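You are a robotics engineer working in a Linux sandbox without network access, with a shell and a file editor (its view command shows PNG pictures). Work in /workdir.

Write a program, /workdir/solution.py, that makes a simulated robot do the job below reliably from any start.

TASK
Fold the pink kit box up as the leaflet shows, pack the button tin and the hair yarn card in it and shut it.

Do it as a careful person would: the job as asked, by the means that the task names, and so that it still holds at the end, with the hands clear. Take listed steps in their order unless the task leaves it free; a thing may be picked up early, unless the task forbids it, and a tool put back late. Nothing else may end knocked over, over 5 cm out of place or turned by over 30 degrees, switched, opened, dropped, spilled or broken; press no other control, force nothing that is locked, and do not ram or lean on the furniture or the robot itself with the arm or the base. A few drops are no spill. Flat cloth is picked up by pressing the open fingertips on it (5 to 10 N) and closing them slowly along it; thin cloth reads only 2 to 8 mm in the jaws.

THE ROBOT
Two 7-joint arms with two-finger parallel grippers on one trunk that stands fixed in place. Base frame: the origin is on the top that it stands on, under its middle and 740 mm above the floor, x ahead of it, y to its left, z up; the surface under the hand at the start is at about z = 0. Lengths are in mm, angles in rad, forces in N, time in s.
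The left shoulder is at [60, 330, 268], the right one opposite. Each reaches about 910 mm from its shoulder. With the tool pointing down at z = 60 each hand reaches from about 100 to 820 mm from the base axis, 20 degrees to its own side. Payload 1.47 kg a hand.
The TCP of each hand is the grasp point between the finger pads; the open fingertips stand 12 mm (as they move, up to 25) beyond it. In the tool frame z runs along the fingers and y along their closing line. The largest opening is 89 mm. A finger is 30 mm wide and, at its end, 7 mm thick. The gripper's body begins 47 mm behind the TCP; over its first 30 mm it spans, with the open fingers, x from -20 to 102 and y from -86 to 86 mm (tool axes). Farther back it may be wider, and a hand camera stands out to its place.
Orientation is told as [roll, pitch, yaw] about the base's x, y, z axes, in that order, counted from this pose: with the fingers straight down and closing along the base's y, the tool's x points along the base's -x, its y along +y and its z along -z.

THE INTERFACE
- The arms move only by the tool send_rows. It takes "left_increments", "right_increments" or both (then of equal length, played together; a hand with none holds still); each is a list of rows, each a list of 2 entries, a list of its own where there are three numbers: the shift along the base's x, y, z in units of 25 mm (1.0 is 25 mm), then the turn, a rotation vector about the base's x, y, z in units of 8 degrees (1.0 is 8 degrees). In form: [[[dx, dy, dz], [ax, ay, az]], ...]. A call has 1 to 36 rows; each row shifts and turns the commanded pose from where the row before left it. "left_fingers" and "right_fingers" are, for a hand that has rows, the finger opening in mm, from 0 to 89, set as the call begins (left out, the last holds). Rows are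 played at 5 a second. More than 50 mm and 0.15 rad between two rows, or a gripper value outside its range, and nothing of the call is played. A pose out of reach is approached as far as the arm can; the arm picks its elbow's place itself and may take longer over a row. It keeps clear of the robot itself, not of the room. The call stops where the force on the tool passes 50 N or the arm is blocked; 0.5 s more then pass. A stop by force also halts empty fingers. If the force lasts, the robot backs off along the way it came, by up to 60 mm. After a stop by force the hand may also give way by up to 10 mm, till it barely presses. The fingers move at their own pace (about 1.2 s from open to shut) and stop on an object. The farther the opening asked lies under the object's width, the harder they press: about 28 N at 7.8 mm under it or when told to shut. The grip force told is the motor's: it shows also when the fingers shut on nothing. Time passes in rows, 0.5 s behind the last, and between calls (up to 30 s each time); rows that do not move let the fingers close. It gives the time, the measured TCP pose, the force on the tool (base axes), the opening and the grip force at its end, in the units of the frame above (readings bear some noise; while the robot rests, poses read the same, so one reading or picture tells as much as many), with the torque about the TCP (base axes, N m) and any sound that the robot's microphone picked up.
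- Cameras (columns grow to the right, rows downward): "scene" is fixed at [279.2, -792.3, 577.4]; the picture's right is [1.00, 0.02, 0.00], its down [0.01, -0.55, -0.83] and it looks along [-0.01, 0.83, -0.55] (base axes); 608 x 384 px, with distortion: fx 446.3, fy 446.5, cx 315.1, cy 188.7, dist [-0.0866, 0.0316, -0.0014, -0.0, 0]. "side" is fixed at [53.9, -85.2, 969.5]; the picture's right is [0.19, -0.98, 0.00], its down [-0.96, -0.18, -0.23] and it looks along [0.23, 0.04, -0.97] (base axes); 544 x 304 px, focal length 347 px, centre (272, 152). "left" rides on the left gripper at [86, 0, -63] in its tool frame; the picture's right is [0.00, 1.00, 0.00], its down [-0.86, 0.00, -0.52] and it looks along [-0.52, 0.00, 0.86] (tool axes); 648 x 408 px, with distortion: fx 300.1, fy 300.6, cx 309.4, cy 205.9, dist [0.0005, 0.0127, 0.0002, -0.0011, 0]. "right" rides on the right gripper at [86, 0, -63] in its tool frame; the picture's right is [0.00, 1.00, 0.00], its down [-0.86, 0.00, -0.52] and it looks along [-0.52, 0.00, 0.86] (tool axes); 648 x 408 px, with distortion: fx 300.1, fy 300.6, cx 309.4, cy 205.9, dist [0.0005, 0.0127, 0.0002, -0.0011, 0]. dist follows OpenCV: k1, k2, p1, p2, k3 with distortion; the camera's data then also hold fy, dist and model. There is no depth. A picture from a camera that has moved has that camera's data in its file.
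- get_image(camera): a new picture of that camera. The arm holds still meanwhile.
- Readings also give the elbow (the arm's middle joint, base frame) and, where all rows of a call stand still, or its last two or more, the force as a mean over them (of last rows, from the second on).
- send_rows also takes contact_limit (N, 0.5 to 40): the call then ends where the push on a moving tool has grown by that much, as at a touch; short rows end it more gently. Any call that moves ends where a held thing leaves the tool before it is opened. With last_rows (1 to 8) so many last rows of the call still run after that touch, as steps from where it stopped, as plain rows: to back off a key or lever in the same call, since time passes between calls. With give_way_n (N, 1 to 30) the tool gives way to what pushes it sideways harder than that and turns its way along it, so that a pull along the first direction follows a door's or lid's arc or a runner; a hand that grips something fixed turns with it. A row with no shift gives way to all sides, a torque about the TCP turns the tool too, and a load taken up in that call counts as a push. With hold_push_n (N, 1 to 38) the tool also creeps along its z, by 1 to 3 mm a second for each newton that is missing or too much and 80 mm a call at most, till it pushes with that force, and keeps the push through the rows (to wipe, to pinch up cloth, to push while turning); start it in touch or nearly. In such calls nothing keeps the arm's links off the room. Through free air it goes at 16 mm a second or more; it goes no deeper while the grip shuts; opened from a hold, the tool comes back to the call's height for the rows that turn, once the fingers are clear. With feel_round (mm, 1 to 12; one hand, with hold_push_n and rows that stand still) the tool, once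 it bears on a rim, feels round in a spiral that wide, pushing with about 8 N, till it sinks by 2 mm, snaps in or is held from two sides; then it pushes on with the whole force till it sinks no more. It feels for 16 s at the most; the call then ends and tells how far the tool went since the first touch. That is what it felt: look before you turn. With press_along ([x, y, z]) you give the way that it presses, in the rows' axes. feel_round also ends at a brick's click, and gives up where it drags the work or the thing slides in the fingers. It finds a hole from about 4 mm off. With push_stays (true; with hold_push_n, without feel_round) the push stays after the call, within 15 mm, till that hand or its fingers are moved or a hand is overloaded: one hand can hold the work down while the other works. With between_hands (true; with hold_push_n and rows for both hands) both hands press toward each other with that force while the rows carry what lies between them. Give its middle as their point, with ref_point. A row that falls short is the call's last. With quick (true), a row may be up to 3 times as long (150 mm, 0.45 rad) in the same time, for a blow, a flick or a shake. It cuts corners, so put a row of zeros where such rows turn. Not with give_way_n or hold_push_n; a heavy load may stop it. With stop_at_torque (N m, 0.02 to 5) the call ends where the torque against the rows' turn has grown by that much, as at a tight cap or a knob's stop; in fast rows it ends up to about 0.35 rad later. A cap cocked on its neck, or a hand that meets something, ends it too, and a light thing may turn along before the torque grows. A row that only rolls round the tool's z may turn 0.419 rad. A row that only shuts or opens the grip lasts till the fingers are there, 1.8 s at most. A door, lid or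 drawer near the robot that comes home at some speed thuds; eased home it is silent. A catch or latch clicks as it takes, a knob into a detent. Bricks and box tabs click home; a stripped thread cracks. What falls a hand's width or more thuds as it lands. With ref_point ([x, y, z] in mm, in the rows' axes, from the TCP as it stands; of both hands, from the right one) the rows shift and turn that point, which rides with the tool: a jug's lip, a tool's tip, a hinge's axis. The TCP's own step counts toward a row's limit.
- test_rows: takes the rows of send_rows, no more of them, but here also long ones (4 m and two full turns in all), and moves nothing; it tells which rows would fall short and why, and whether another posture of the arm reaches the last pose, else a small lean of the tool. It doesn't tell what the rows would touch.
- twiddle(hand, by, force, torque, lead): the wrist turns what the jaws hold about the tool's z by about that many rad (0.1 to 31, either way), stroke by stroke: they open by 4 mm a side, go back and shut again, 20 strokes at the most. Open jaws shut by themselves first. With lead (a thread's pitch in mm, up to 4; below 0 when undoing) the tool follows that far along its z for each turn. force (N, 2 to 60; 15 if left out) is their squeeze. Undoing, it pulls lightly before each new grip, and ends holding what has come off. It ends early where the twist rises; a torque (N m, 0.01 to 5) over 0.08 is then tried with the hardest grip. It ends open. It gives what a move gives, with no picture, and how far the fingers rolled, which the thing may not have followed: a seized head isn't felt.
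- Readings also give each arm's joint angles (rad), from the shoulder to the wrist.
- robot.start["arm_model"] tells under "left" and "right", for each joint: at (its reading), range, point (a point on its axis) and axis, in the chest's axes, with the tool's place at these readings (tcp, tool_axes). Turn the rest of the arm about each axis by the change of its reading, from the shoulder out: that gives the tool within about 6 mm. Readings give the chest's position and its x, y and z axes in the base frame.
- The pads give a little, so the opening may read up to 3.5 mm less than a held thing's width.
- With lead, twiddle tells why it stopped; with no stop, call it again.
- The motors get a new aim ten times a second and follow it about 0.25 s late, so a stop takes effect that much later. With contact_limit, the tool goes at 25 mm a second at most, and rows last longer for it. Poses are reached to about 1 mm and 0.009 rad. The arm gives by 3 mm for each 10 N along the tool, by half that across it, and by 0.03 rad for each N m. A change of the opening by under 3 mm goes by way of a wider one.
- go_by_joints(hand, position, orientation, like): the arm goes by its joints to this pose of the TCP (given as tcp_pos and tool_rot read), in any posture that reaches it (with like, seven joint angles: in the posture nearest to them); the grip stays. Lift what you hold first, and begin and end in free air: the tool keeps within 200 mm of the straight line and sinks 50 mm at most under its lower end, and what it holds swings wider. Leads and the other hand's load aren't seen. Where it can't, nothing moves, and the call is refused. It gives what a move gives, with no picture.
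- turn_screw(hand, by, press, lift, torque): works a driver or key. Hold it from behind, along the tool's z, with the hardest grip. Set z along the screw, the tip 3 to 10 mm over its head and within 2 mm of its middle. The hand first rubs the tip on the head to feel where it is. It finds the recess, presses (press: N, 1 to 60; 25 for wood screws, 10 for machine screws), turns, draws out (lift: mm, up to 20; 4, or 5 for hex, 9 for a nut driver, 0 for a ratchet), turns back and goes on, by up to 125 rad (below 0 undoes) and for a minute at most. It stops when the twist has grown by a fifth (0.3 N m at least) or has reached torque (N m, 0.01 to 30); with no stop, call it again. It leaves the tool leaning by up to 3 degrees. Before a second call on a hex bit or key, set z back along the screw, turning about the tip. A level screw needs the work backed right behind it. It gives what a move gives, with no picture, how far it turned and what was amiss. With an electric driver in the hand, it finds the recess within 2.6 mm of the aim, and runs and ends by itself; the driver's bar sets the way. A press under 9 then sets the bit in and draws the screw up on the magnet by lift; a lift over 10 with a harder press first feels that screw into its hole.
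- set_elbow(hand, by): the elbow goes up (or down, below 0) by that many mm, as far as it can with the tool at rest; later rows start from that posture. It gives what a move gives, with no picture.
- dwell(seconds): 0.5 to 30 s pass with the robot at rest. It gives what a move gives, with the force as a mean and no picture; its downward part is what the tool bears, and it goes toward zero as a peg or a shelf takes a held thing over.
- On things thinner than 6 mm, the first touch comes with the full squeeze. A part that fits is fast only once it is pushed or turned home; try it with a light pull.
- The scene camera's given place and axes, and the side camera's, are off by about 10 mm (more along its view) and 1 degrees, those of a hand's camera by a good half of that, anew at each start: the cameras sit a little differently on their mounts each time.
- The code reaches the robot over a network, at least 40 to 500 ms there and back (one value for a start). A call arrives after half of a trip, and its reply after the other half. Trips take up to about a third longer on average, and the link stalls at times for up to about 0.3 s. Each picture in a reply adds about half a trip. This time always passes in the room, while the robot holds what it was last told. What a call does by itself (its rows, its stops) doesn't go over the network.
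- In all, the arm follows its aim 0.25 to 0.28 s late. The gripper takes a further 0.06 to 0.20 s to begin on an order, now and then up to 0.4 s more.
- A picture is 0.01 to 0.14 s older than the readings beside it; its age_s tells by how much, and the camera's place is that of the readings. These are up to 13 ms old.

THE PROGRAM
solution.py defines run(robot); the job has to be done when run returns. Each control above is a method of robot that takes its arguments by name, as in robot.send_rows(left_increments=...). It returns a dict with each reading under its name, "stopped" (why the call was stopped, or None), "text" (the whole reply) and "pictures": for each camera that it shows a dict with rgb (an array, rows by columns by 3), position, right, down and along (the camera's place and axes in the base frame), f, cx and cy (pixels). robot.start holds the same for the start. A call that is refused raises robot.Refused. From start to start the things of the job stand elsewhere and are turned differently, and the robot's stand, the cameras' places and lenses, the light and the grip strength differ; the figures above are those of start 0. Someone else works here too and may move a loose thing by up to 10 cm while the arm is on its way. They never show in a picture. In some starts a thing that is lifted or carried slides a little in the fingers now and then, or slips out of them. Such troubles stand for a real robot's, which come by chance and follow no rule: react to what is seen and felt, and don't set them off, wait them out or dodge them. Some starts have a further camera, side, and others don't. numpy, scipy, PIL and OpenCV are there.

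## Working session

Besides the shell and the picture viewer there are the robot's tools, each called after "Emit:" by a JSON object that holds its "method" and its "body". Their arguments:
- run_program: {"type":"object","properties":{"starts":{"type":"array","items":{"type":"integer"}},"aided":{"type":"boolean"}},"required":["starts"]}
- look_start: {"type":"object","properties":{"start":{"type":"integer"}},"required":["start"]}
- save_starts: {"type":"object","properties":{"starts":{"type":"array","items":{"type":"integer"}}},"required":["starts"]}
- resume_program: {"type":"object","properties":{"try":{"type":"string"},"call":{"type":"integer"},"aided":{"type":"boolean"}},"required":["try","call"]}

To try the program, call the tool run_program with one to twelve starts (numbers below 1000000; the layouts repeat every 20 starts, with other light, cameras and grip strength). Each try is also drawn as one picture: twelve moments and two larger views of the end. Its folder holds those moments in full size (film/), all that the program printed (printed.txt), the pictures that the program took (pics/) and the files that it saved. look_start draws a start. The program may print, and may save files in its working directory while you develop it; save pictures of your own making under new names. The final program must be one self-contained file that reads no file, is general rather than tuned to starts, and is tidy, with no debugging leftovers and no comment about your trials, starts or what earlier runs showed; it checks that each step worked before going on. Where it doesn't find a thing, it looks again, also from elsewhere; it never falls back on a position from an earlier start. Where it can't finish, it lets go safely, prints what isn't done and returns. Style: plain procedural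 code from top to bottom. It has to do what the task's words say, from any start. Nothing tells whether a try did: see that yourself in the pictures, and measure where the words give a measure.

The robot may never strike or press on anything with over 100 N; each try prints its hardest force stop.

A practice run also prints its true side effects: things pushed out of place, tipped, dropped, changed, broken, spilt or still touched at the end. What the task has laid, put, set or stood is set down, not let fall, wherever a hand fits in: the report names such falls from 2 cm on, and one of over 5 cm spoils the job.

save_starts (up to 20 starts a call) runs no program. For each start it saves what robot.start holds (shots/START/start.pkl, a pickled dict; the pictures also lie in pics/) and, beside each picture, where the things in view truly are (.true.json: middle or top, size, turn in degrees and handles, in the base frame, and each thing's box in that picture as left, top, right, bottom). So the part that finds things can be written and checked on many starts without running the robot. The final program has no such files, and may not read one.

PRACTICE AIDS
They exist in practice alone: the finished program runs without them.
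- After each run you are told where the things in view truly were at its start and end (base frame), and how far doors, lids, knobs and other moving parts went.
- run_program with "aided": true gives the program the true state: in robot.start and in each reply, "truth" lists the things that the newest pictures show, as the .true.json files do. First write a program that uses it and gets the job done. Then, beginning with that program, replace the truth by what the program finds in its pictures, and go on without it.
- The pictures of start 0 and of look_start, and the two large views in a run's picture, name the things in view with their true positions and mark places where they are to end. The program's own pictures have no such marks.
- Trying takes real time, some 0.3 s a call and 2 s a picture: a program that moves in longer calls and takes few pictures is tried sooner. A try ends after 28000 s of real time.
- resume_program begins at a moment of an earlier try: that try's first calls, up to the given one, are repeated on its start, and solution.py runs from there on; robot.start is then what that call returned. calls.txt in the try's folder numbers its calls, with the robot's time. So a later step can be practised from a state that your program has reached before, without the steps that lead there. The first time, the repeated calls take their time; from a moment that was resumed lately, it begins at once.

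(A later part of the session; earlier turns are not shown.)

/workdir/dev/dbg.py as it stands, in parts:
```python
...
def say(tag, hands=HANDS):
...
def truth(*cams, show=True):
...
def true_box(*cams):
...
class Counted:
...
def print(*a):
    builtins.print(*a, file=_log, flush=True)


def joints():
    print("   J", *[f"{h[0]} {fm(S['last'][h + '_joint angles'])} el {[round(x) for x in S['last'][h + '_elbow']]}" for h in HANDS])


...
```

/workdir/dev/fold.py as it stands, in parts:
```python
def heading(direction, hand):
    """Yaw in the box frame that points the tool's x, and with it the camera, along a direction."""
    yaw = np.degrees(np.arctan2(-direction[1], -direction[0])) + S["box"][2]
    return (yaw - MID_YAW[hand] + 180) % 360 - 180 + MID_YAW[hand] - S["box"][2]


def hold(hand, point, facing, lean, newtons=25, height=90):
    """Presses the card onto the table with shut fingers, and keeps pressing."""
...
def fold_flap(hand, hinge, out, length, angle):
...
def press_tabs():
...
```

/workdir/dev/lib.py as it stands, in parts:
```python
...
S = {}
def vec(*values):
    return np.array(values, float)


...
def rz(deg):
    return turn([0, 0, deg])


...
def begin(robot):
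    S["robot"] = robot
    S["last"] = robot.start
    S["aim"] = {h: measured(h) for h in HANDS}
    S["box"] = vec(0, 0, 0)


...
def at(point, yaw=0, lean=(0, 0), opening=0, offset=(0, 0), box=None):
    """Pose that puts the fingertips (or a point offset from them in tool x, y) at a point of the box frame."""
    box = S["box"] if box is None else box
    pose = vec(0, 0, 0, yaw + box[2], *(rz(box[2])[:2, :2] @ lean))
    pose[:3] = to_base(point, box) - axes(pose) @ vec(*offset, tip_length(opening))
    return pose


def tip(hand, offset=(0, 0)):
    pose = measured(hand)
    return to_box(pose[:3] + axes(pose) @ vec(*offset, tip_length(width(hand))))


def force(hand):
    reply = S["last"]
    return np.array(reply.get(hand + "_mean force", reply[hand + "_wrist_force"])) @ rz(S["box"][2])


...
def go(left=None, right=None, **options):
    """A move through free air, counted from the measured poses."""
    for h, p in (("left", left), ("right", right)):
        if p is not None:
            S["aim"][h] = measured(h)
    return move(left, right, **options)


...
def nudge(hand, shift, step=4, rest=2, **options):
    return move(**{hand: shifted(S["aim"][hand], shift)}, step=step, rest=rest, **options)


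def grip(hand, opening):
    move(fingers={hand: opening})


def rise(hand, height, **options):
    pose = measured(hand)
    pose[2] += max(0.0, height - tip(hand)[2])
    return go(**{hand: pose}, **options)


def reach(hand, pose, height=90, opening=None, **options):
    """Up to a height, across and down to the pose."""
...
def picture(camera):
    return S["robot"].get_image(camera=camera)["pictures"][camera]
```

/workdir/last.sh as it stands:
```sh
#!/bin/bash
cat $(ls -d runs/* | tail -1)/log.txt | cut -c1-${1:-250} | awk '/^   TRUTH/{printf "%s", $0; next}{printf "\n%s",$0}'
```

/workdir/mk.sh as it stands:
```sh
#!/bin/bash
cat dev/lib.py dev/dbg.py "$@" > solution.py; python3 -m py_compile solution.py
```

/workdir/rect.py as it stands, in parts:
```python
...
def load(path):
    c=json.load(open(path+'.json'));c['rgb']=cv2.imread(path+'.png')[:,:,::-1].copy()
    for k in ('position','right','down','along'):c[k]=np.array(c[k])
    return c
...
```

```bash
cd /workdir && cat dev/fold.py dev/m1.py dev/m3.py
```

```text
def heading(direction, hand):
    """Yaw in the box frame that points the tool's x, and with it the camera, along a direction."""
    yaw = np.degrees(np.arctan2(-direction[1], -direction[0])) + S["box"][2]
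    return (yaw - MID_YAW[hand] + 180) % 360 - 180 + MID_YAW[hand] - S["box"][2]


def hold(hand, point, facing, lean, newtons=25, height=90):
    """Presses the card onto the table with shut fingers, and keeps pressing."""
    reach(hand, at((*point, 12), heading(facing, hand), lean), height, 0)
    move(**{hand: S["aim"][hand]}, rest=10, hold_push_n=newtons, push_stays=True, press_along=[0, 0, -1])
    say("hold", [hand])
    S["holder"] = hand, tip(hand)
    return force(hand)[2] > 0.6 * newtons


def lift_edge(hand, hinge, out, angle, push=14.0):
    """Lifts a flat flap by the friction of a fingertip pushed against its edge."""
    corner = (-15, 0)
    press(hand, 5)
    for _ in range(14):
        f = force(hand)
        if f @ out > push - 1.5:
            break
        sink = np.clip((3.5 - f[2]) * 0.2 + max(tip(hand, corner)[2] - 0.1, 0), -0.5, 1.5)
        nudge(hand, -out * np.clip((push - f @ out) * 0.45, 0.7, 2.5) - UP * sink)
    say("edge")
    for _ in range(40):
        follow()
        arm = tip(hand, corner) - hinge
        now = np.arctan2(arm[2], arm @ out)
        if np.degrees(now) > angle:
            return True
        radial = out * np.cos(now) + UP * np.sin(now)
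        ahead = UP * np.cos(now + 0.07) - out * np.sin(now + 0.07)
        if force(hand) @ radial < 0.2 * push:
            return False
        nudge(hand, 6 * ahead - radial * np.clip((push - force(hand) @ radial) * 0.3, -2, 2))
        if S.get("verbose"): say(f"arc {np.degrees(now):.0f}", [hand]); truth()
    return False


def follow():
    """The box goes along with the holding finger where that gives way."""
    hand, spot = S["holder"]
    S["box"][:2] += (rz(S["box"][2]) @ (tip(hand) - spot))[:2]


def fold_flap(hand, hinge, out, length, angle):
    hinge, out = vec(*hinge, 1.5), vec(*out, 0)
    yaw = heading(out, hand)
    pose = lambda r, z, lean=0: at(hinge + out * r + UP * (z - 1.5), yaw, out[:2] * lean, offset=(-15, 0))
    reach(hand, pose(length + 5, 3), opening=0)
    if not lift_edge(hand, hinge, out, 48):
        return False
    go(**{hand: [pose(length + 5, 0.85 * length), pose(length + 5, 7)]}, step=12)
    follow(); truth()
    path = [pose(length * np.cos(a) + 1, 1.5 + length * np.sin(a) - lap) for a, lap in zip(np.radians([22, 35, 48, 62]), [12, 11, 10, 9])]
    r = length - 8
    go(**{hand: path + [pose(0, r)]}, step=6, rest=1); say("up", [hand]); truth()
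    for a in np.radians([115, 135, angle - 8, angle - 4, angle, angle]):
        follow()
        go(**{hand: pose(r * np.cos(a) + 1.5 * np.sin(a), 1.5 + r * np.sin(a) - 1.5 * np.cos(a), 10)}, step=6, rest=2); say("over", [hand]); truth()
    go(**{hand: [pose(-0.5 * r, r + 4, 10), pose(12, length + 18)]}, step=12); truth()
    return True


def fold_ear(hand, sx, sy, angle):
    yaw = heading((-1, 0), hand)
    pose = lambda u, v, z=14, lean=0: at((sx * (76.6 - u), sy * (73.3 + v), z), yaw, (lean, 0))
    lean = 20 if (sx, sy) == (-1, -1) else 0
    follow()
    reach(hand, pose(-50 - lean / 2, 24, 20, lean), 75, 0)
    a = np.radians(angle)
    end = pose(36 * np.sin(a) + 15 + 4, 36 * np.cos(a) - 6)
    for p in [pose(10 - lean / 2, 34, 20, lean), pose(35, 22, 16, lean / 2), pose(46, -10), pose(44, -34), end]:
        go(**{hand: p}, step=8, rest=2)
    say("ear", [hand]); truth()
    go(**{hand: [pose(52, -44), pose(52, -44, 75)]}, step=15); truth()


def square_side(hand, sx, y):
    yaw = heading((-1, 0), hand)
    pose = lambda x, z=30: at((sx * (x + 15), y, z), yaw)
    reach(hand, pose(100), 75, 0)
    go(**{hand: pose(78)}, step=6, rest=2); say("square", [hand]); truth()
    go(**{hand: [pose(95), pose(95, 75)]}, step=15); truth()


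def carry_box(target):
    """Moves the box by its raised far side."""
    start = S["box"].copy()
    yaw = heading((0, 1), "right")
    pose = lambda z, opening, box=start: at((78, 0, z), yaw, opening=opening, box=box)
    reach("right", pose(16, 45), 75, 45)
    grip("right", 0); say("gripped"); truth()
    go(right=[pose(16, 3, start + (target - start) * t) for t in np.linspace(0, 1, 5)], step=15, swing=4); say("moved")
    S["box"] = target.copy()
    grip("right", 45)
    rise("right", 80)


def raise_front_wall():
    yaw = heading((0, 1), "left")
    pose = lambda y, z: at((0, y, z), yaw, offset=(-15, 0))
    reach("left", pose(181, 3), 60, 0)
    if not lift_edge("left", vec(0, 127, 1.5), vec(0, 1, 0), 56):
        return False
    go(left=[pose(180, 44), pose(180, 3)], step=12); truth()
    follow()
    for a, r, lap in zip(np.radians([9, 18, 28, 40, 52, 65, 90, 105]), [95, 93, 92, 91, 90, 90, 90, 90], [12, 12, 12, 13, 16, 20, 27, 27]):
        go(left=pose(76.7 + r * np.cos(a), 1.5 + r * np.sin(a) - lap), step=6, rest=1); say("front", ["left"]); truth()
    go(left=[pose(125, 75)], step=15); truth()
    return True


def roll_inner_wall():
    yaw = heading((1, 0), "left")
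    side = np.sign(axes(at((0, 0, 0), yaw))[:, 1] @ rz(S["box"][2])[:, 1])
    pose = lambda y, z, lean, w: at((36, y, z), yaw, (18, lean), w, (0, side * w / 2))
    go(left=[at((20, 190, 80), heading((0, 1), "left")), pose(190, 60, 33, 50)], fingers={"left": 50})
    follow()
    go(left=[pose(180, 38, 33, 50), pose(80, 38, 33, 50), pose(80, 23, 33, 50)], step=6, rest=1); say("roll", ["left"]); truth()
    for w, z, lean in ((45, 19, 30), (39, 17, 24), (33, 17, 19), (27, 17, 14), (21, 17, 9), (16, 16, 4), (12, 15, 0)):
        go(left=pose(79.5, z, lean, w), fingers={"left": w}, step=6, rest=1); say("roll", ["left"]); truth()
    rise("right", 75)
    grip("left", 0); say("pinch", ["left"]); truth()
    grip("left", 7); say("light", ["left"]); truth()


def press_tabs():
    S["box"][:2] += (rz(S["box"][2]) @ (0, tip("left")[1] - 73.3, 0))[:2]
    yaw = heading((-1, 0), "right")
    pose = lambda z, y=66: at((-45, y, z), yaw, (0, -18))
    go(right=[pose(75, 0), pose(70), pose(60)], step=20); say("over")
    for k in range(12):
        nudge("right", (0, 0, -2.5)); say("down"); truth()
        if force("right")[2] > 36:
            break
    picture("left")
    nudge("right", (0, 0, 25)); say("up"); truth()
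    grip("left", 20); truth()
    grip("left", 50); truth()


def run(robot):
    begin(Counted(robot))
    true_box('side')
    hold("left", (-40, 0), (-1, 0), (-8, 25))
    print(fold_flap("right", (76.6, 0), (1, 0), 47.4, 157))
    rise("right", 100); rise("left", 100)
    reach("left", at((-144, 60, 100), 0))
    true_box('side')
    carry_box(vec(290, -100, 0))
    true_box('side')
    hold("right", (40, 0), (1, 0), (8, -25))
    print(fold_flap("left", (-76.6, 0), (-1, 0), 47.4, 157))
    rise("left", 100); rise("right", 100)
    true_box('side')
    say("SIDES DONE")
    hold("right", (0, -45), (-1, 0), (15, -20), 30)
    fold_ear("left", 1, 1, 159)
    fold_ear("left", -1, 1, 159)
    rise("right", 100); reach("right", at((100, -100, 100), 0))
    true_box('side')
    hold("left", (0, 135), (-1, 0), (0, 10), 30)
    fold_ear("right", 1, -1, 159)
    square_side("right", 1, -20)
    fold_ear("right", -1, -1, 159)
    square_side("right", -1, -20)
    rise("left", 100); reach("left", at((0, 190, 100), 90))
    true_box('side')
    say("EARS DONE")
    hold("right", (0, -15), (-1, 0), (12, -12), 30)
    print(raise_front_wall())
    roll_inner_wall()
    truth('side', 'scene', 'left')


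def run(robot):
    begin(Counted(robot, 154))
    true_box('side')
    S["holder"] = "right", tip("right")
    roll_inner_wall()
    press_tabs()
    truth('side', 'scene', 'left')
```

```bash
cd /workdir && ./last.sh; ls runs/024_start7 runs/024_start7/pics runs/024_start7/film
```

```text
   TRUTH [300.0, -104.0, 1.0] -179.0 0 fw=36.8 iw=39.7 lbe=85.4 lfe=85.2 ls=88.5 rbe=86.7 rfe=86.4 rs=89.0 wt=9.5
   BOX 300.0 -103.8 0.6
[157] roll | l 37.5 59.2 37.1 e -0.7 0.2 0.8 F -0.4 0.3 1.6 w49.6 g0.8     TRUTH fw=90.5 iw=81.4 lfe=90.0 ls=87.6 rfe=90.0 wt=21.5
[158] roll | l 38.0 59.8 30.6 e 0.2 -0.1 0.5 F -0.5 -0.1 3.0 w45.6 g0.8     TRUTH iw=95.0
[159] roll | l 37.8 62.6 24.3 e 0.6 0.7 -0.5 F 0.9 -0.4 1.8 w39.4 g0.4     TRUTH fw=87.4 iw=113.2 wt=19.7
[160] roll | l 36.6 63.1 22.1 e -0.3 -0.7 -0.2 F 1.0 -1.6 2.3 w33.1 g1.1     TRUTH iw=121.1
[161] roll | l 36.3 65.9 19.8 e -0.3 -0.4 -0.5 F 0.6 -2.9 2.2 w27.6 g1.1     TRUTH [300.0, -103.0, 1.0] -179.0 0 fw=89.4 iw=130.1 ls=88.7
[162] roll | l 36.2 67.9 19.2 e 0.1 -1.2 0.5 F 0.8 -5.7 0.2 w21.9 g3.4     TRUTH fw=90.4 iw=133.0 wt=23.4
[163] roll | l 36.3 69.7 17.6 e 0.0 -1.8 1.1 F 1.0 -6.8 3.0 w18.4 g8.4     TRUTH iw=130.4 wt=33.0
[164] CUT | l 36.6 71.2 16.9 e 0.4 0.3 -0.7 F 2.1 -3.8 -0.1 w15.9 g9.7 stopped in row 2 (left hand): the held thing left the tool; the comman 
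[164] roll | l 36.6 71.2 16.9 e 0.0 0.0 0.0 F 2.1 -3.8 -0.1 w15.9 g9.7 stopped in row 2 (left hand): the held thing left the tool; the comman    TRUTH [301.0, -103.0, 1.0] -179.0 0 iw=128.0 ls=89.5 wt=39.5
[166] pinch | l 36.1 71.8 16.9 e -0.5 0.5 -0.1 F -0.1 0.1 -0.1 w10.8 g27.6     TRUTH [301.0, -105.0, 4.0] -179.0 2 bw=-1.1 iw=125.5 rs=89.8 wt=50.7
[167] light | l 36.1 71.9 16.9 e -0.5 0.5 -0.1 F -0.2 0.0 0.1 w10.1 g8.6     TRUTH [300.0, -105.0, 2.0] -179.0 0 iw=121.3 wt=56.6
[168] over | l 36.2 73.4 16.9 e -0.4 0.6 -0.2 F -0.6 0.8 0.3 w9.3 g7.2 | r -44.0 66.9 61.8 e 1.0 1.0 1.8 F -0.3 -0.2 -0.3  
[169] down | l 36.1 73.3 16.9 e -0.5 0.5 -0.2 F -0.0 0.1 -0.1 w9.3 g7.3 | r -44.0 67.0 59.3 e 1.0 1.0 1.8 F 0.2 -0.1 0.1     TRUTH [300.0, -105.0, 2.0] -180.0 0 iw=120.4 wt=58.6
[170] down | l 36.1 73.3 16.9 e -0.5 0.5 -0.2 F -0.2 -0.2 -0.1 w9.3 g6.9 | r -44.0 67.2 56.8 e 1.0 1.2 1.8 F 0.1 0.2 -0.0     TRUTH 
[171] down | l 36.1 73.3 16.9 e -0.5 0.5 -0.2 F -0.1 0.3 0.1 w9.3 g7.2 | r -43.8 67.1 54.4 e 1.2 1.1 1.9 F -0.1 -0.0 -0.5     TRUTH 
[172] down | l 36.1 73.3 16.9 e -0.5 0.5 -0.2 F -0.3 0.0 0.3 w9.3 g7.0 | r -44.4 66.4 51.3 e 0.6 0.4 1.3 F 0.1 0.3 -0.3     TRUTH [300.0, -105.0, 2.0] -179.0 0 wt=59.2
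[173] down | l 36.1 73.4 16.9 e -0.5 0.6 -0.2 F 0.4 0.3 -0.1 w9.3 g6.5 | r -44.1 66.6 50.5 e 0.9 0.6 3.0 F -0.0 -0.6 2.9     TRUTH [300.0, -105.0, 2.0] -180.0 1 
[174] down | l 36.3 73.7 16.8 e -0.4 0.9 -0.3 F 0.2 1.5 -0.2 w9.3 g6.6 | r -44.2 67.6 50.0 e 0.8 1.6 4.9 F -1.1 -2.5 7.4     TRUTH [300.0, -105.0, 3.0] -180.0 1 iw=119.3 wt=60.1
[175] down | l 36.4 73.7 16.8 e -0.3 0.9 -0.3 F 0.9 2.0 0.1 w9.3 g6.8 | r -44.1 67.8 49.6 e 0.8 1.7 7.0 F -0.8 -2.8 11.5     TRUTH 
[176] down | l 36.4 73.9 16.8 e -0.3 1.1 -0.3 F 1.1 2.2 0.4 w9.5 g6.9 | r -44.0 68.1 49.3 e 0.9 1.9 9.2 F -1.2 -3.9 16.6     TRUTH [300.0, -105.0, 4.0] -180.0 2 iw=118.1 wt=61.4
  NEAR {'hands': (8, 'row 3/4', [[-40, 8, -95], [-40, 8, -95]])}
[177] down | l 36.4 74.2 16.7 e -0.3 1.4 -0.4 F 0.9 3.0 0.1 w9.5 g7.3 | r -43.9 68.6 48.0 e 1.0 2.4 10.4 F -2.2 -6.0 21.6     TRUTH iw=109.8 wt=70.2
  NEAR {'hands': (8, 'row 3/4', [[-40, 8, -95], [-40, 8, -95]])}
[178] down | l 36.6 74.5 16.7 e 0.0 1.7 -0.4 F 0.7 4.3 -0.1 w9.5 g7.6 | r -43.7 66.2 41.1 e 1.2 0.1 6.0 F -0.3 -6.6 11.8     TRUTH [299.0, -104.0, 4.0] 180.0 2 iw=107.9 wt=72.3
  NEAR {'hands': (8, 'row 3/4', [[-40, 8, -95], [-40, 8, -95]])}
[179] down | l 36.6 74.7 16.6 e 0.0 1.9 -0.4 F 0.6 4.4 -0.1 w10.2 g7.9 | r -43.7 66.6 40.9 e 1.2 0.4 8.3 F -0.7 -6.5 17.3     TRUTH 
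  NEAR {'hands': (8, 'row 3/4', [[-40, 8, -95], [-40, 8, -95]])}
[180] down | l 36.6 75.1 16.7 e 0.0 2.3 -0.4 F 0.7 4.9 0.5 w10.1 g8.7 | r -43.7 67.7 40.6 e 1.1 1.4 10.5 F -1.2 -8.5 22.9     TRUTH [299.0, -103.0, 5.0] 179.0 3 fw=89.8 iw=106.3 wt=73.9
[182] up | l 36.9 72.7 17.8 e 0.2 -0.1 0.8 F 0.0 -0.3 1.1 w9.7 g7.1 | r -44.1 67.6 57.0 e 0.9 1.6 2.0 F -0.2 -0.0 0.2     TRUTH [300.0, -106.0, 3.0] -180.0 1 iw=111.5 wt=68.5   TRUTH [300.0, -101.0, 2.0] -179.0 0 bw=0.0 fw=88.6 iw=104.9 wt=58.2   TRUTH [300.0, -99.0, 2.0] -179.0 0 fw=71.9 iw=80.3 lfe=88.5 rfe=88.5 wt=42.4   TRUTH runs/024_start7:
calls.txt
film
film.png
log.txt
pics
printed.txt
solution.py

runs/024_start7/film:
00_0s.png
01_29s.png
02_46s.png
03_67s.png
04_92s.png
05_116s.png
06_138s.png
07_174s.png
08_218s.png
09_272s.png
10_323s.png
11_370s.png

runs/024_start7/pics:
192_side.json
192_side.png
221_left.json
221_left.png
225_side.json
225_side.png
226_scene.json
226_scene.png
227_left.json
227_left.png
```

View /workdir/start0/pics/000_scene.png

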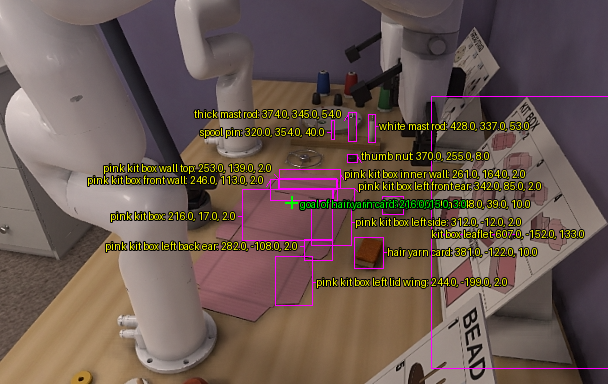

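View /workdir/runs/024_start7/pics/221_left.png

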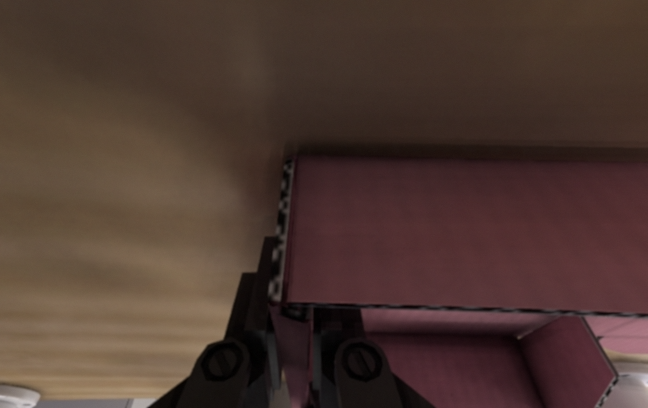

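View /workdir/runs/024_start7/film.png

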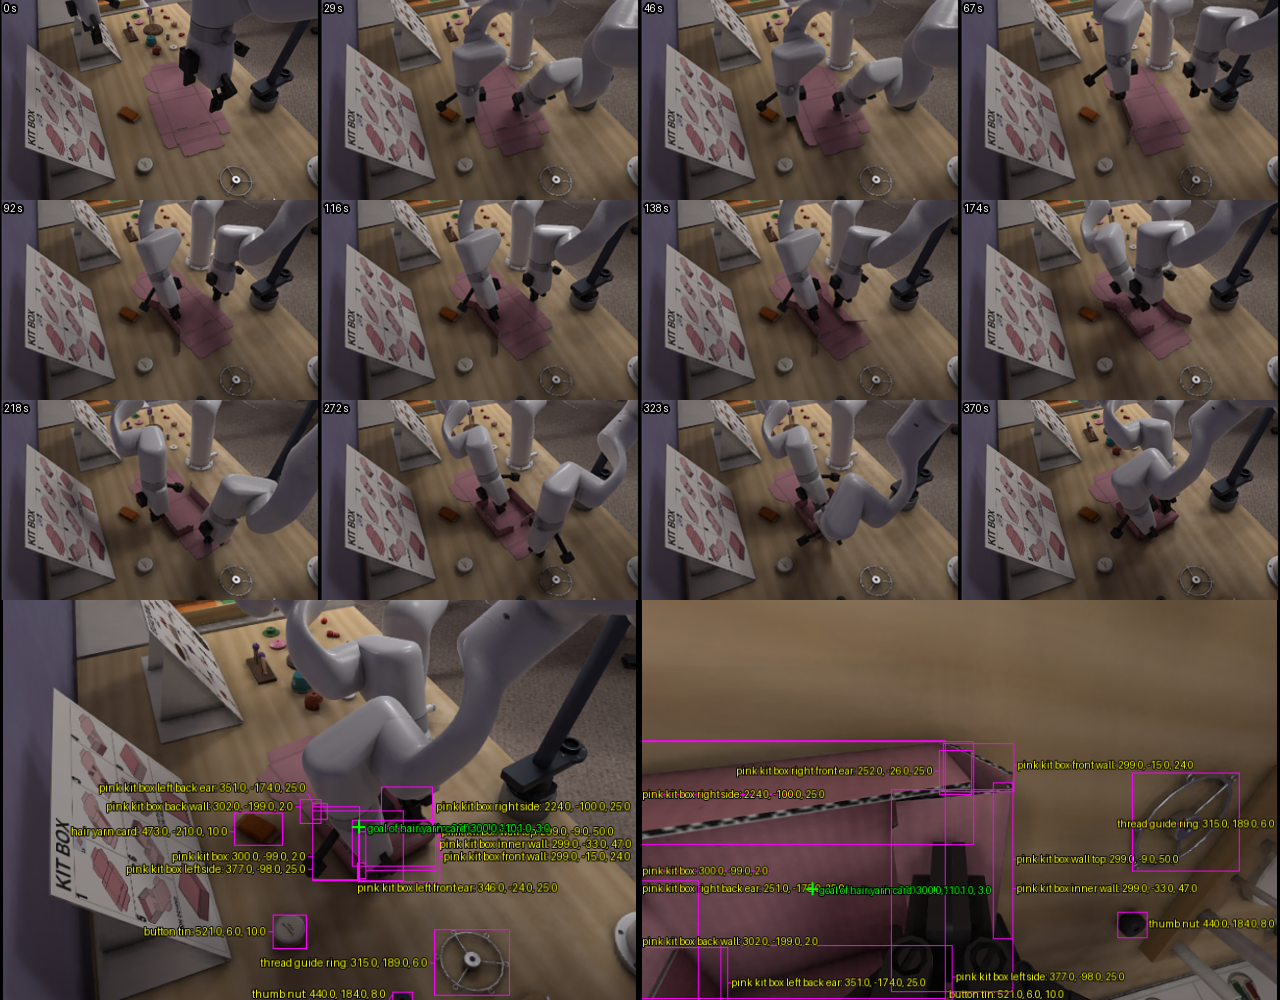

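```bash
cd /workdir && python3 - <<'E'
s=open('dev/fold.py').read()
i=s.index('def press_tabs')
s=s[:i]+'''def press_tabs():
    S["box"][:2] += (rz(S["box"][2]) @ (0, tip("left")[1] - 73.3, 0))[:2]
    yaw = heading((0, 1), "right")
    pose = lambda z, x=-45, y=71: at((x, y, z), yaw, (-18, 0))
    go(right=[at((-90, -30, 100), heading((-1, 0), "right"), (-18, 0)), pose(100, -90, -30), pose(75, -60), pose(62), pose(58)], step=20); say("over")
    for k in range(16):
        nudge("right", (0, 0, -2.5)); say("down"); truth()
        if force("right")[2] > 36:
            break
    picture("left")
    nudge("right", (0, 0, 25)); say("up"); truth()
    grip("left", 20); truth()
    grip("left", 50); truth()
'''
open('dev/fold.py','w').write(s)
E
./mk.sh dev/fold.py dev/m3.py
```

```text
(no output)
```

Emit:
{"method": "resume_program", "body": {"try": "021_start7", "call": 154, "aided": true}}

```text
start 7: the program ran to its end; ended at 369 s after 30 calls; force stops 0; side effects: none; picture: runs/025_start7/film.png
truly, at the start (base frame, mm): pink kit box middle [283.0, -113.0, 2.0], turned 166.0 degrees; button tin middle [521.0, 6.0, 10.0], turned 100.0 degrees; pink kit box inside top [283.0, -114.0, 3.0], turned 166.0 degrees; hair yarn card middle [473.0, -210.0, 10.0], turned -64.0 degrees; kit box leaflet middle [678.0, -223.0, 133.0], turned -99.0 degrees; pink kit box inner wall middle [322.0, 36.0, 2.0], turned to 0.0 degrees (shut 90.0, open 0.0); pink kit box wall top middle [315.0, 11.0, 2.0], turned to -0.0 degrees (shut 90.0, open 0.0); pink kit box left lid wing middle [321.0, -327.0, 2.0], turned to 0.0 degrees (shut 90.0, open 0.0); pink kit box left front ear middle [406.0, -38.0, 2.0], turned to -0.0 degrees (shut 90.0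, open 0.0); thumb nut middle [440.0, 184.0, 8.0], turned -99.0 degrees; pink kit box front wall middle [308.0, -15.0, 2.0], turned to -0.0 degrees (shut 90.0, open 0.0); thread guide ring middle [315.0, 189.0, 6.0], turned -99.0 degrees; pink kit box left back ear middle [355.0, -234.0, 2.0], turned to 0.0 degrees (shut 90.0, open 0.0); thick mast rod middle [445.0, 275.0, 54.0], turned -99.0 degrees; spool pin middle [390.0, 283.0, 40.0], turned -99.0 degrees; white mast rod middle [499.0, 266.0, 53.0], turned -99.0 degrees
truly, at the end (base frame, mm): pink kit box middle [300.0, -105.0, 2.0], turned -180.0 degrees; button tin middle [521.0, 6.0, 10.0], turned 100.0 degrees; pink kit box inside top [300.0, -107.0, 3.0], turned -180.0 degrees; hair yarn card middle [473.0, -210.0, 10.0], turned -64.0 degrees; pink kit box wall top middle [299.0, -32.0, 49.0], turned to 86.8 degrees (shut 90.0, open 0.0); pink kit box inner wall middle [299.0, -36.0, 26.0], turned to 92.3 degrees (shut 90.0, open 0.0); pink kit box front wall middle [299.0, -28.0, 25.0], turned to 89.4 degrees (shut 90.0, open 0.0); pink kit box left side middle [376.0, -105.0, 25.0], turned to 90.2 degrees (shut 90.0, open 0.0); pink kit box right side middle [223.0, -106.0, 25.0], turned to 90.2 degrees (shut 90.0, open 0.0); pink kit box left back ear middle [350.0, -180.0, 25.0], turned to 85.3 degrees (shut 90.0, open 0.0); pink kit box right back ear middle [250.0, -180.0, 25.0], turned to 86.6 degrees (shut 90.0, open 0.0); pink kit box back wall middle [300.0, -206.0, 2.0], turned to -0.0 degrees (shut 90.0, open 0.0); thread guide ring middle [315.0, 189.0, 6.0], turned -99.0 degrees; thumb nut middle [440.0, 184.0, 8.0], turned -99.0 degrees; pink kit box lid middle [300.0, -301.0, 2.0],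 turned to 0.0 degrees (shut 90.0, open 0.0); pink kit box left lid wing middle [390.0, -303.0, 2.0], turned to 0.0 degrees (shut 90.0, open 0.0)
truly, parts that move: pink kit box inner wall turns from 90 (shut) to 0 (open) degrees: 0 at the start, 0 to 133.9 on the way, 92.3 at the end; pink kit box wall top turns from 90 (shut) to 0 (open) degrees: -0 at the start, -0 to 88.3 on the way, 86.8 at the end; pink kit box left lid wing turns from 90 (shut) to 0 (open) degrees: 0 at the start, 0 to 0 on the way, 0 at the end; pink kit box left front ear turns from 90 (shut) to 0 (open) degrees: -0 at the start, -0 to 90 on the way, 89.6 at the end; pink kit box front wall turns from 90 (shut) to 0 (open) degrees: -0 at the start, -0 to 90.7 on the way, 89.4 at the end; pink kit box left back ear turns from 90 (shut) to 0 (open) degrees: 0 at the start, 0 to 85.4 on the way, 85.3 at the end; pink kit box left side turns from 90 (shut) to 0 (open) degrees: 88.5 at the start, 87.6 to 90.2 on the way, 90.2 at the end; pink kit box right back ear turns from 90 (shut) to 0 (open) degrees: 86.7 at the start, 86.6 to 86.7 on the way, 86.6 at the end
```

```bash
cd /workdir && ./last.sh
```

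```text
   TRUTH [300.0, -104.0, 1.0] -179.0 0 fw=36.8 iw=39.7 lbe=85.4 lfe=85.2 ls=88.5 rbe=86.7 rfe=86.4 rs=89.0 wt=9.5
   BOX 300.0 -103.8 0.6
[157] roll | l 37.2 59.1 37.4 e -1.0 0.0 1.0 F -0.6 0.3 1.8 w50.5 g1.1     TRUTH fw=90.5 iw=81.7 lfe=90.0 ls=87.6 rfe=90.0 wt=20.9
[158] roll | l 38.8 59.5 29.7 e 0.9 -0.5 -0.4 F -0.4 -0.4 2.1 w45.6 g1.4     TRUTH fw=89.8 iw=97.2
[159] roll | l 37.1 61.8 24.4 e -0.2 0.2 -0.5 F -1.0 0.0 1.0 w39.5 g0.5     TRUTH fw=85.4 iw=113.3 lfe=89.2 rfe=89.2 wt=19.1
[160] roll | l 36.7 63.9 22.9 e -0.1 0.0 0.6 F 0.6 -1.9 1.6 w33.0 g1.6     TRUTH fw=87.2 iw=121.8 ls=88.6
[161] roll | l 36.9 66.5 19.7 e 0.3 0.1 -0.5 F 0.7 -2.7 0.8 w27.3 g1.5     TRUTH [300.0, -103.0, 1.0] -179.0 0 fw=89.4 iw=131.2 ls=89.2
[162] roll | l 36.4 68.8 18.9 e 0.1 -0.4 0.2 F 0.9 -3.6 -0.3 w25.3 g2.4     TRUTH fw=90.3 iw=133.9 wt=21.6
[163] roll | l 36.5 69.6 17.6 e 0.5 -1.8 1.0 F 0.7 -4.9 2.4 w18.3 g7.1     TRUTH iw=130.6 lfe=89.9 rfe=89.9 wt=32.8
[164] CUT | l 36.4 70.9 17.1 e -0.3 -0.4 -0.4 F 0.5 -1.3 -0.4 w15.9 g10.1 stopped in row 2 (left hand): the held thing left the tool; the comman 
[164] roll | l 36.4 70.9 17.1 e 0.0 0.0 0.0 F 0.5 -1.3 -0.4 w15.9 g10.1 stopped in row 2 (left hand): the held thing left the tool; the comman    TRUTH iw=128.3 rs=89.8 wt=39.2
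[166] pinch | l 36.4 70.9 17.1 e 0.0 0.0 -0.1 F 0.0 -0.0 -0.1 w12.0 g27.5     TRUTH [301.0, -105.0, 3.0] -179.0 1 bw=-1.1 iw=126.4 ls=90.1 wt=48.1
[167] light | l 36.4 71.1 17.0 e 0.0 0.1 -0.2 F -0.1 0.2 -0.1 w10.6 g7.9     TRUTH [300.0, -105.0, 2.0] -179.0 0 bw=-0.5 iw=121.7 wt=55.6
[168] over | l 36.3 73.2 16.9 e -0.1 0.1 -0.3 F 0.1 0.2 -1.0 w9.9 g6.1 | r -44.0 73.0 58.6 e 0.9 2.2 0.5 F -0.1 -0.7 0.8  
[169] down | l 36.4 73.2 16.9 e 0.0 0.1 -0.3 F -0.0 0.0 0.2 w9.9 g6.6 | r -43.3 72.4 56.1 e 1.6 1.6 0.5 F 0.1 0.1 0.1     TRUTH [300.0, -106.0, 2.0] -180.0 0 iw=120.4 wt=58.3
[170] down | l 36.3 73.1 16.9 e -0.1 0.0 -0.3 F 0.0 -0.3 0.1 w9.9 g5.9 | r -43.9 72.5 54.2 e 1.0 1.7 1.1 F 0.3 -0.0 1.9     TRUTH 
[171] down | l 36.4 73.5 16.9 e -0.1 0.3 -0.4 F 0.0 0.7 -0.3 w9.3 g5.7 | r -43.8 72.7 53.3 e 1.1 1.9 2.7 F -0.6 -1.4 6.8     TRUTH [300.0, -106.0, 2.0] -180.0 1 iw=119.7 wt=59.7
[172] down | l 36.3 73.6 16.9 e -0.1 0.4 -0.4 F -0.1 1.7 -0.1 w9.3 g6.0 | r -43.8 73.2 52.9 e 1.1 2.4 4.8 F 0.2 -2.7 12.1     TRUTH [300.0, -106.0, 3.0] -180.0 1 iw=119.0 wt=60.4
[173] down | l 36.3 74.2 16.7 e -0.1 1.1 -0.6 F 0.1 2.7 -0.0 w9.5 g6.0 | r -43.7 74.2 52.8 e 1.2 3.4 7.2 F -0.8 -5.2 18.4     TRUTH [300.0, -105.0, 4.0] -180.0 2 iw=118.3 wt=61.2
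[174] down | l 36.4 74.4 16.6 e 0.0 1.3 -0.7 F 0.1 3.6 -0.2 w9.5 g5.9 | r -43.6 74.6 52.6 e 1.3 3.8 9.5 F -3.0 -6.5 23.7     TRUTH iw=115.8 wt=63.9
[175] down | l 36.5 74.6 16.5 e 0.1 1.5 -0.7 F 0.7 3.5 -0.1 w10.6 g6.8 | r -43.3 74.6 50.8 e 1.5 3.8 10.2 F -0.9 -8.2 26.1  ['heard: click, click']   TRUTH [299.0, -105.0, 4.0] 180.0 2 bw=-1.7 fw=89.6 iw=99.8 wt=80.7
[176] down | l 36.7 74.8 16.6 e 0.3 1.7 -0.6 F 0.3 3.9 0.1 w10.6 g7.9 | r -43.5 75.3 50.7 e 1.3 4.5 12.6 F -1.9 -9.7 31.9     TRUTH iw=98.8 wt=81.6
[177] down | l 36.8 75.0 16.5 e 0.4 1.9 -0.7 F 0.5 4.6 -0.1 w10.9 g8.3 | r -43.4 75.9 49.9 e 1.3 5.0 14.3 F -3.3 -10.3 36.4     TRUTH [299.0, -105.0, 5.0] 180.0 2 iw=92.5 wt=88.0
[179] up | l 36.4 73.3 17.0 e 0.0 0.2 -0.3 F -0.5 -0.2 0.1 w9.4 g6.3 | r -44.4 72.5 61.1 e 0.5 1.7 0.5 F -0.4 -0.0 0.1     TRUTH [300.0, -106.0, 2.0] -180.0 0 bw=-0.0   TRUTH [300.0, -105.0, 2.0] -180.0 0 wt=86.8   TRUTH    TRUTH 
```

```bash
cd /workdir
ls -la v | head -60; tail -20 runs/025_start7/calls.txt | cut -c1-150
```

```text
total 3932
drwxr-xr-x 2 agent agent    4096 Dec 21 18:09 .
drwxr-xr-x 9 agent agent    4096 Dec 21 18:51 ..
-rw-r--r-- 1 agent agent 1138685 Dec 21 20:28 a.png
-rw-r--r-- 1 agent agent 2875579 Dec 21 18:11 b.png
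165 336.4 s send_rows
166 337.8 s send_rows
167 339.5 s send_rows
168 345.7 s send_rows
169 347.3 s send_rows
170 348.9 s send_rows
171 350.6 s send_rows
172 352.2 s send_rows
173 353.8 s send_rows
174 355.4 s send_rows
175 357.0 s send_rows
176 358.5 s send_rows
177 360.2 s send_rows
178 360.7 s get_image
179 363.7 s send_rows
180 365.3 s send_rows
181 367.1 s send_rows
182 367.6 s get_image
183 368.2 s get_image
184 368.9 s get_image
```

```bash
cd /workdir && cat rect.py montage.py; ls runs/002_start0/pics runs/003_start8/pics; cat dev/e1.py
```

```text
import json,cv2,numpy as np
def load(path):
    c=json.load(open(path+'.json'));c['rgb']=cv2.imread(path+'.png')[:,:,::-1].copy()
    for k in ('position','right','down','along'):c[k]=np.array(c[k])
    return c
def project(c,P):
    d=P-c['position'];z=d@c['along'];x=d@c['right']/z;y=d@c['down']/z
    k1,k2,p1,p2,k3=c.get('dist',[0]*5);r=x*x+y*y;g=1+k1*r+k2*r*r+k3*r**3
    return np.stack([c['f']*(x*g+2*p1*x*y+p2*(r+2*x*x))+c['cx'],c.get('fy',c['f'])*(y*g+p1*(r+2*y*y)+2*p2*x*y)+c['cy']],-1)
def rect(c,centre,yaw,xr,yr,s,z=3):
    a=np.radians(yaw);X,Y=np.meshgrid(np.arange(xr[0],xr[1],1/s),np.arange(yr[0],yr[1],1/s),indexing='ij')
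    P=np.stack([centre[0]+X*np.cos(a)-Y*np.sin(a),centre[1]+X*np.sin(a)+Y*np.cos(a),X*0+z],-1)
    u=project(c,P).astype(np.float32)
    return cv2.remap(c['rgb'],u[...,0],u[...,1],cv2.INTER_CUBIC)
import sys,cv2,numpy as np
def mont(files,out,cols=2,scale=1.0,labels=None):
    ims=[cv2.imread(f) if isinstance(f,str) else f for f in files]
    ims=[cv2.resize(i,None,fx=scale,fy=scale,interpolation=cv2.INTER_CUBIC) for i in ims]
    H=max(i.shape[0] for i in ims);W=max(i.shape[1] for i in ims)
    rows=(len(ims)+cols-1)//cols
    M=np.zeros((rows*H,cols*W,3),np.uint8)
    for k,i in enumerate(ims):
        r,c=divmod(k,cols);M[r*H:r*H+i.shape[0],c*W:c*W+i.shape[1]]=i
        l=labels[k] if labels else (files[k][-28:] if isinstance(files[k],str) else str(k))
        cv2.putText(M,l,(c*W+3,r*H+14),0,0.45,(0,255,255),1)
    cv2.imwrite(out,M)
if __name__=='__main__':
    mont(sys.argv[4:],sys.argv[1],int(sys.argv[2]),float(sys.argv[3]))
runs/002_start0/pics:
000_left.json
000_left.png
000_right.json
000_right.png
000_scene.json
000_scene.png
000_side.json
000_side.png
002_right.json
002_right.png
004_right.json
004_right.png
007_right.json
007_right.png
009_right.json
009_right.png
011_right.json
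011_right.png
016_left.json
016_left.png
018_right.json
018_right.png
019_scene.json
019_scene.png
022_right.json
022_right.png
025_right.json
025_right.png
026_scene.json
026_scene.png
029_right.json
029_right.png
033_right.json
033_right.png
034_left.json
034_left.png

runs/003_start8/pics:
000_left.json
000_left.png
000_right.json
000_right.png
000_scene.json
000_scene.png
000_side.json
000_side.png
030_side.json
030_side.png
041_side.json
041_side.png
046_side.json
046_side.png
051_side.json
051_side.png
052_left.json
052_left.png
054_side.json
054_side.png
def run(robot):
    begin(robot)
    r=move(right=([500,-135,265], rz(-9)@ry(-23)@DOWN))
    print(r['text']); print(r.keys(), r['pictures'].keys() if r.get('pictures') else None)
    print(S['aim']['right'],measured('right'))
    picture('right')
    for dy in (-100,100):
        r=move(right=([545+dy*0.15,-145+dy,245], rz(-9)@ry(-23)@DOWN), left=([400,330,300],DOWN))
        picture('right')
    r=move(right=([300,-100,260], ry(31)@DOWN), left=([400,330,300],DOWN))
    print(r['text'])
    picture('right')
    r=move(right=([270,-180,130], ry(31)@DOWN))
    picture('right')
    r=move(right=([330,-300,260], DOWN))
    r=move(left=([330,90,130], ry(31)@DOWN))
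    picture('left')
    r=move(left=([350,130,200], rz(0)@DOWN), right=([350,-130,200], rz(90)@ry(-50)@DOWN),lf=0)
    print(r['text'])
    picture('right');picture('scene')
    r=move(lf=89);r=move(lf=89)
    picture('right')
    r=move(left=([350,130,200], rz(-90)@DOWN))
    picture('right');picture('scene')
    r=move(lf=30);r=move(lf=30)
    picture('right')
    r=move(lf=0);r=move(lf=0)
    picture('right');picture('left')
    print(r['text'])
```

```bash
cd /workdir && python3 montage.py v/a.png 1 2.2 runs/002_start0/pics/002_right.png
```

```text
(no output)
```

View /workdir/v/a.png

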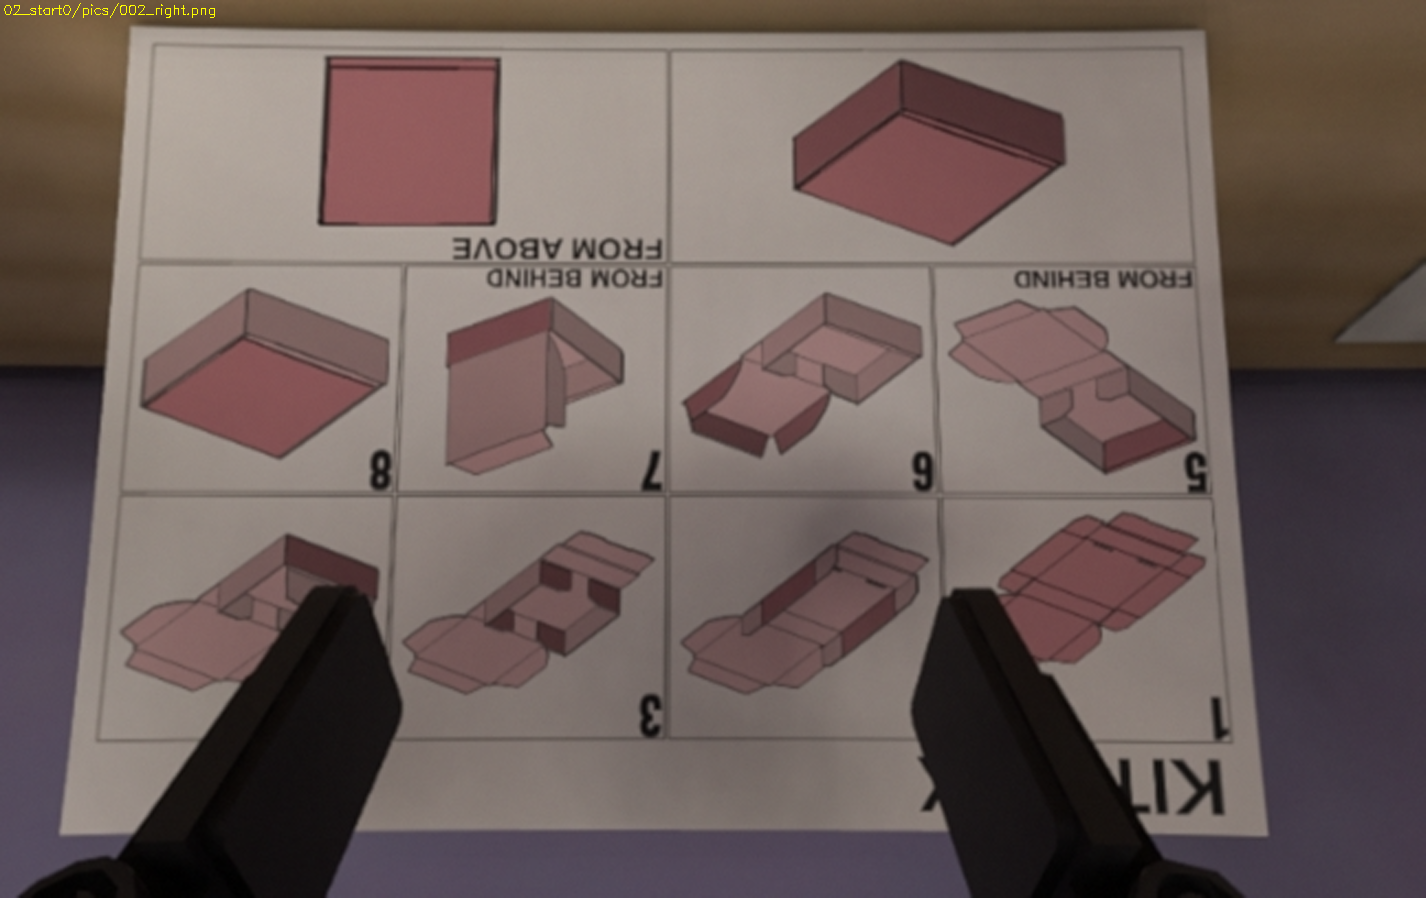

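```bash
cd /workdir && python3 - <<'E'
import json,glob,numpy as np
for s in range(20):
    T={}
    for f in glob.glob(f'shots/{s}/pics/*.true.json'):
        d=json.load(open(f))
        d=d if isinstance(d,list) else d.get('things',d)
        for t in d: T[t['name']]=t
    g=lambda n:(T[n].get('centre') or T[n].get('middle'))[:2]+[T[n].get('yaw')] if n in T else None
    print(s,g('pink kit box'),'Lf',g('kit box leaflet'),'tin',g('button tin'),'card',g('hair yarn card'),'ring',g('thread guide ring'))
E
```

```text
0 [216.0, 17.0, 163.0] Lf [607.0, -152.0, -99.0] tin [448.0, 39.0, -126.0] card [381.0, -122.0, -110.0] ring None
1 [259.0, -133.0, -178.0] Lf [643.0, -252.0, -98.0] tin [468.0, -77.0, -124.0] card [438.0, -265.0, -79.0] ring None
2 [285.0, -44.0, -166.0] Lf None tin [530.0, 62.0, 52.0] card [492.0, -146.0, -65.0] ring [315.0, 260.0, -99.0]
3 [173.0, -74.0, 148.0] Lf [572.0, -188.0, -99.0] tin [429.0, 6.0, -98.0] card [323.0, -167.0, -125.0] ring [208.0, 224.0, -99.0]
4 [281.0, -170.0, 146.0] Lf None tin [481.0, -16.0, -95.0] card [463.0, -220.0, -112.0] ring None
5 [208.0, -78.0, -166.0] Lf [607.0, -152.0, -99.0] tin [364.0, 157.0, 30.0] card [446.0, -17.0, -112.0] ring None
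6 [256.0, 39.0, 137.0] Lf [607.0, -152.0, -99.0] tin [434.0, 7.0, -99.0] card [344.0, -187.0, -75.0] ring [244.0, 260.0, -99.0]
7 [283.0, -113.0, 166.0] Lf [678.0, -223.0, -99.0] tin [521.0, 6.0, 100.0] card [473.0, -210.0, -64.0] ring [315.0, 189.0, -99.0]
8 [289.0, 3.0, -177.0] Lf [678.0, -152.0, -99.0] tin [488.0, 99.0, 29.0] card [484.0, -70.0, -103.0] ring [315.0, 260.0, -99.0]
9 [330.0, 5.0, 153.0] Lf [678.0, -152.0, -99.0] tin [525.0, 47.0, 41.0] card [482.0, -102.0, -108.0] ring None
10 [185.0, -101.0, -170.0] Lf [572.0, -188.0, -99.0] tin [390.0, 6.0, -73.0] card [396.0, -154.0, -131.0] ring None
11 [302.0, -4.0, 143.0] Lf [643.0, -188.0, -99.0] tin [469.0, -29.0, -99.0] card [441.0, -148.0, -84.0] ring None
12 [302.0, -106.0, 164.0] Lf None tin [517.0, 5.0, 136.0] card [491.0, -230.0, -124.0] ring [315.0, 189.0, -99.0]
13 [246.0, -44.0, 148.0] Lf [607.0, -152.0, -99.0] tin [458.0, 49.0, 34.0] card [408.0, -122.0, -101.0] ring None
14 [292.0, -157.0, 146.0] Lf [678.0, -223.0, -99.0] tin [453.0, 79.0, 11.0] card [538.0, -70.0, -67.0] ring [315.0, 189.0, -99.0]
15 [302.0, -9.0, 149.0] Lf [678.0, -152.0, -99.0] tin [506.0, 140.0, -28.0] card [508.0, -44.0, -85.0] ring [315.0, 260.0, -99.0]
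16 [233.0, -67.0, 155.0] Lf [607.0, -152.0, -99.0] tin [364.0, 148.0, 110.0] card [438.0, -121.0, -79.0] ring [244.0, 260.0, -99.0]
17 [224.0, -74.0, 173.0] Lf [572.0, -188.0, -99.0] tin [396.0, 79.0, 34.0] card [405.0, -143.0, -67.0] ring None
18 [198.0, -48.0, -170.0] Lf [607.0, -152.0, -99.0] tin [446.0, 59.0, -86.0] card [427.0, -160.0, -66.0] ring [244.0, 260.0, -99.0]
19 [245.0, -42.0, -165.0] Lf [607.0, -152.0, -99.0] tin [398.0, 97.0, 24.0] card [428.0, -116.0, -99.0] ring [244.0, 260.0, -99.0]
```

```bash
cd /workdir && python3 - <<'E'
s=open('dev/fold.py').read()
s=s.replace('def fold_flap(hand, hinge, out, length, angle):','def fold_flap(hand, hinge, out, length, angle, tilt=(0, 0)):')
s=s.replace('yaw, out[:2] * lean, offset=(-15, 0))','yaw, out[:2] * lean + tilt, offset=(-15, 0))')
s+='''

def carry_tray(target):
    """Moves the box by its front wall."""
    start = S["box"].copy()
    yaw = heading((1, 0), "left")
    pose = lambda z, opening, box=start: at((0, 73.3, z), yaw, opening=opening, box=box)
    reach("left", pose(20, 45), 75, 45)
    grip("left", 0); say("gripped"); truth()
    go(left=[pose(20, 10, start + (target - start) * t) for t in np.linspace(0, 1, 5)], step=15, swing=4); say("moved")
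    S["box"] = target.copy()
    grip("left", 45)
    rise("left", 80)
'''
open('dev/fold.py','w').write(s)
open('dev/m4.py','w').write('''

def run(robot):
    begin(Counted(robot, 184))
    S["leaflet"] = (572, -200)
    true_box('side')
    rise("left", 80)
    go(right=[at((-60, -20, 130), heading((0, 1), "right"), (-10, 0)), at((30, -180, 130), heading((0, 1), "right"))])
    go(right=at((60, -180, 150), heading((1, 0), "right")))
    carry_tray(vec(268, 20, 0))
    true_box('side')
    hold("left", (-38, -208), (-1, 0), (-8, 25), 30)
    print(fold_flap("right", (71.9, -208), (1, 0), 38.1, 150))
    rise("right", 100); rise("left", 100)
    reach("right", at((80, -330, 100), heading((1, 0), "right")))
    true_box('side')
    hold("left", (0, -180), (-1, 0), (0, 25), 30)
    print(fold_flap("right", (0, -266.7), (0, -1), 37.8, 130, (15, 0)))
    joints()
    rise("right", 100); rise("left", 100)
    reach("left", at((-130, -60, 100), heading((-1, 0), "left")))
    reach("right", at((60, -260, 100), heading((1, 0), "right")))
    true_box('side')
    hold("right", (38, -208), (1, 0), (8, -25), 30)
    print(fold_flap("left", (-71.9, -208), (-1, 0), 38.1, 150))
    joints()
    rise("left", 100); rise("right", 100)
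    true_box('side', 'scene')
''')
E
./mk.sh dev/fold.py dev/m4.py
```

```text
(no output)
```

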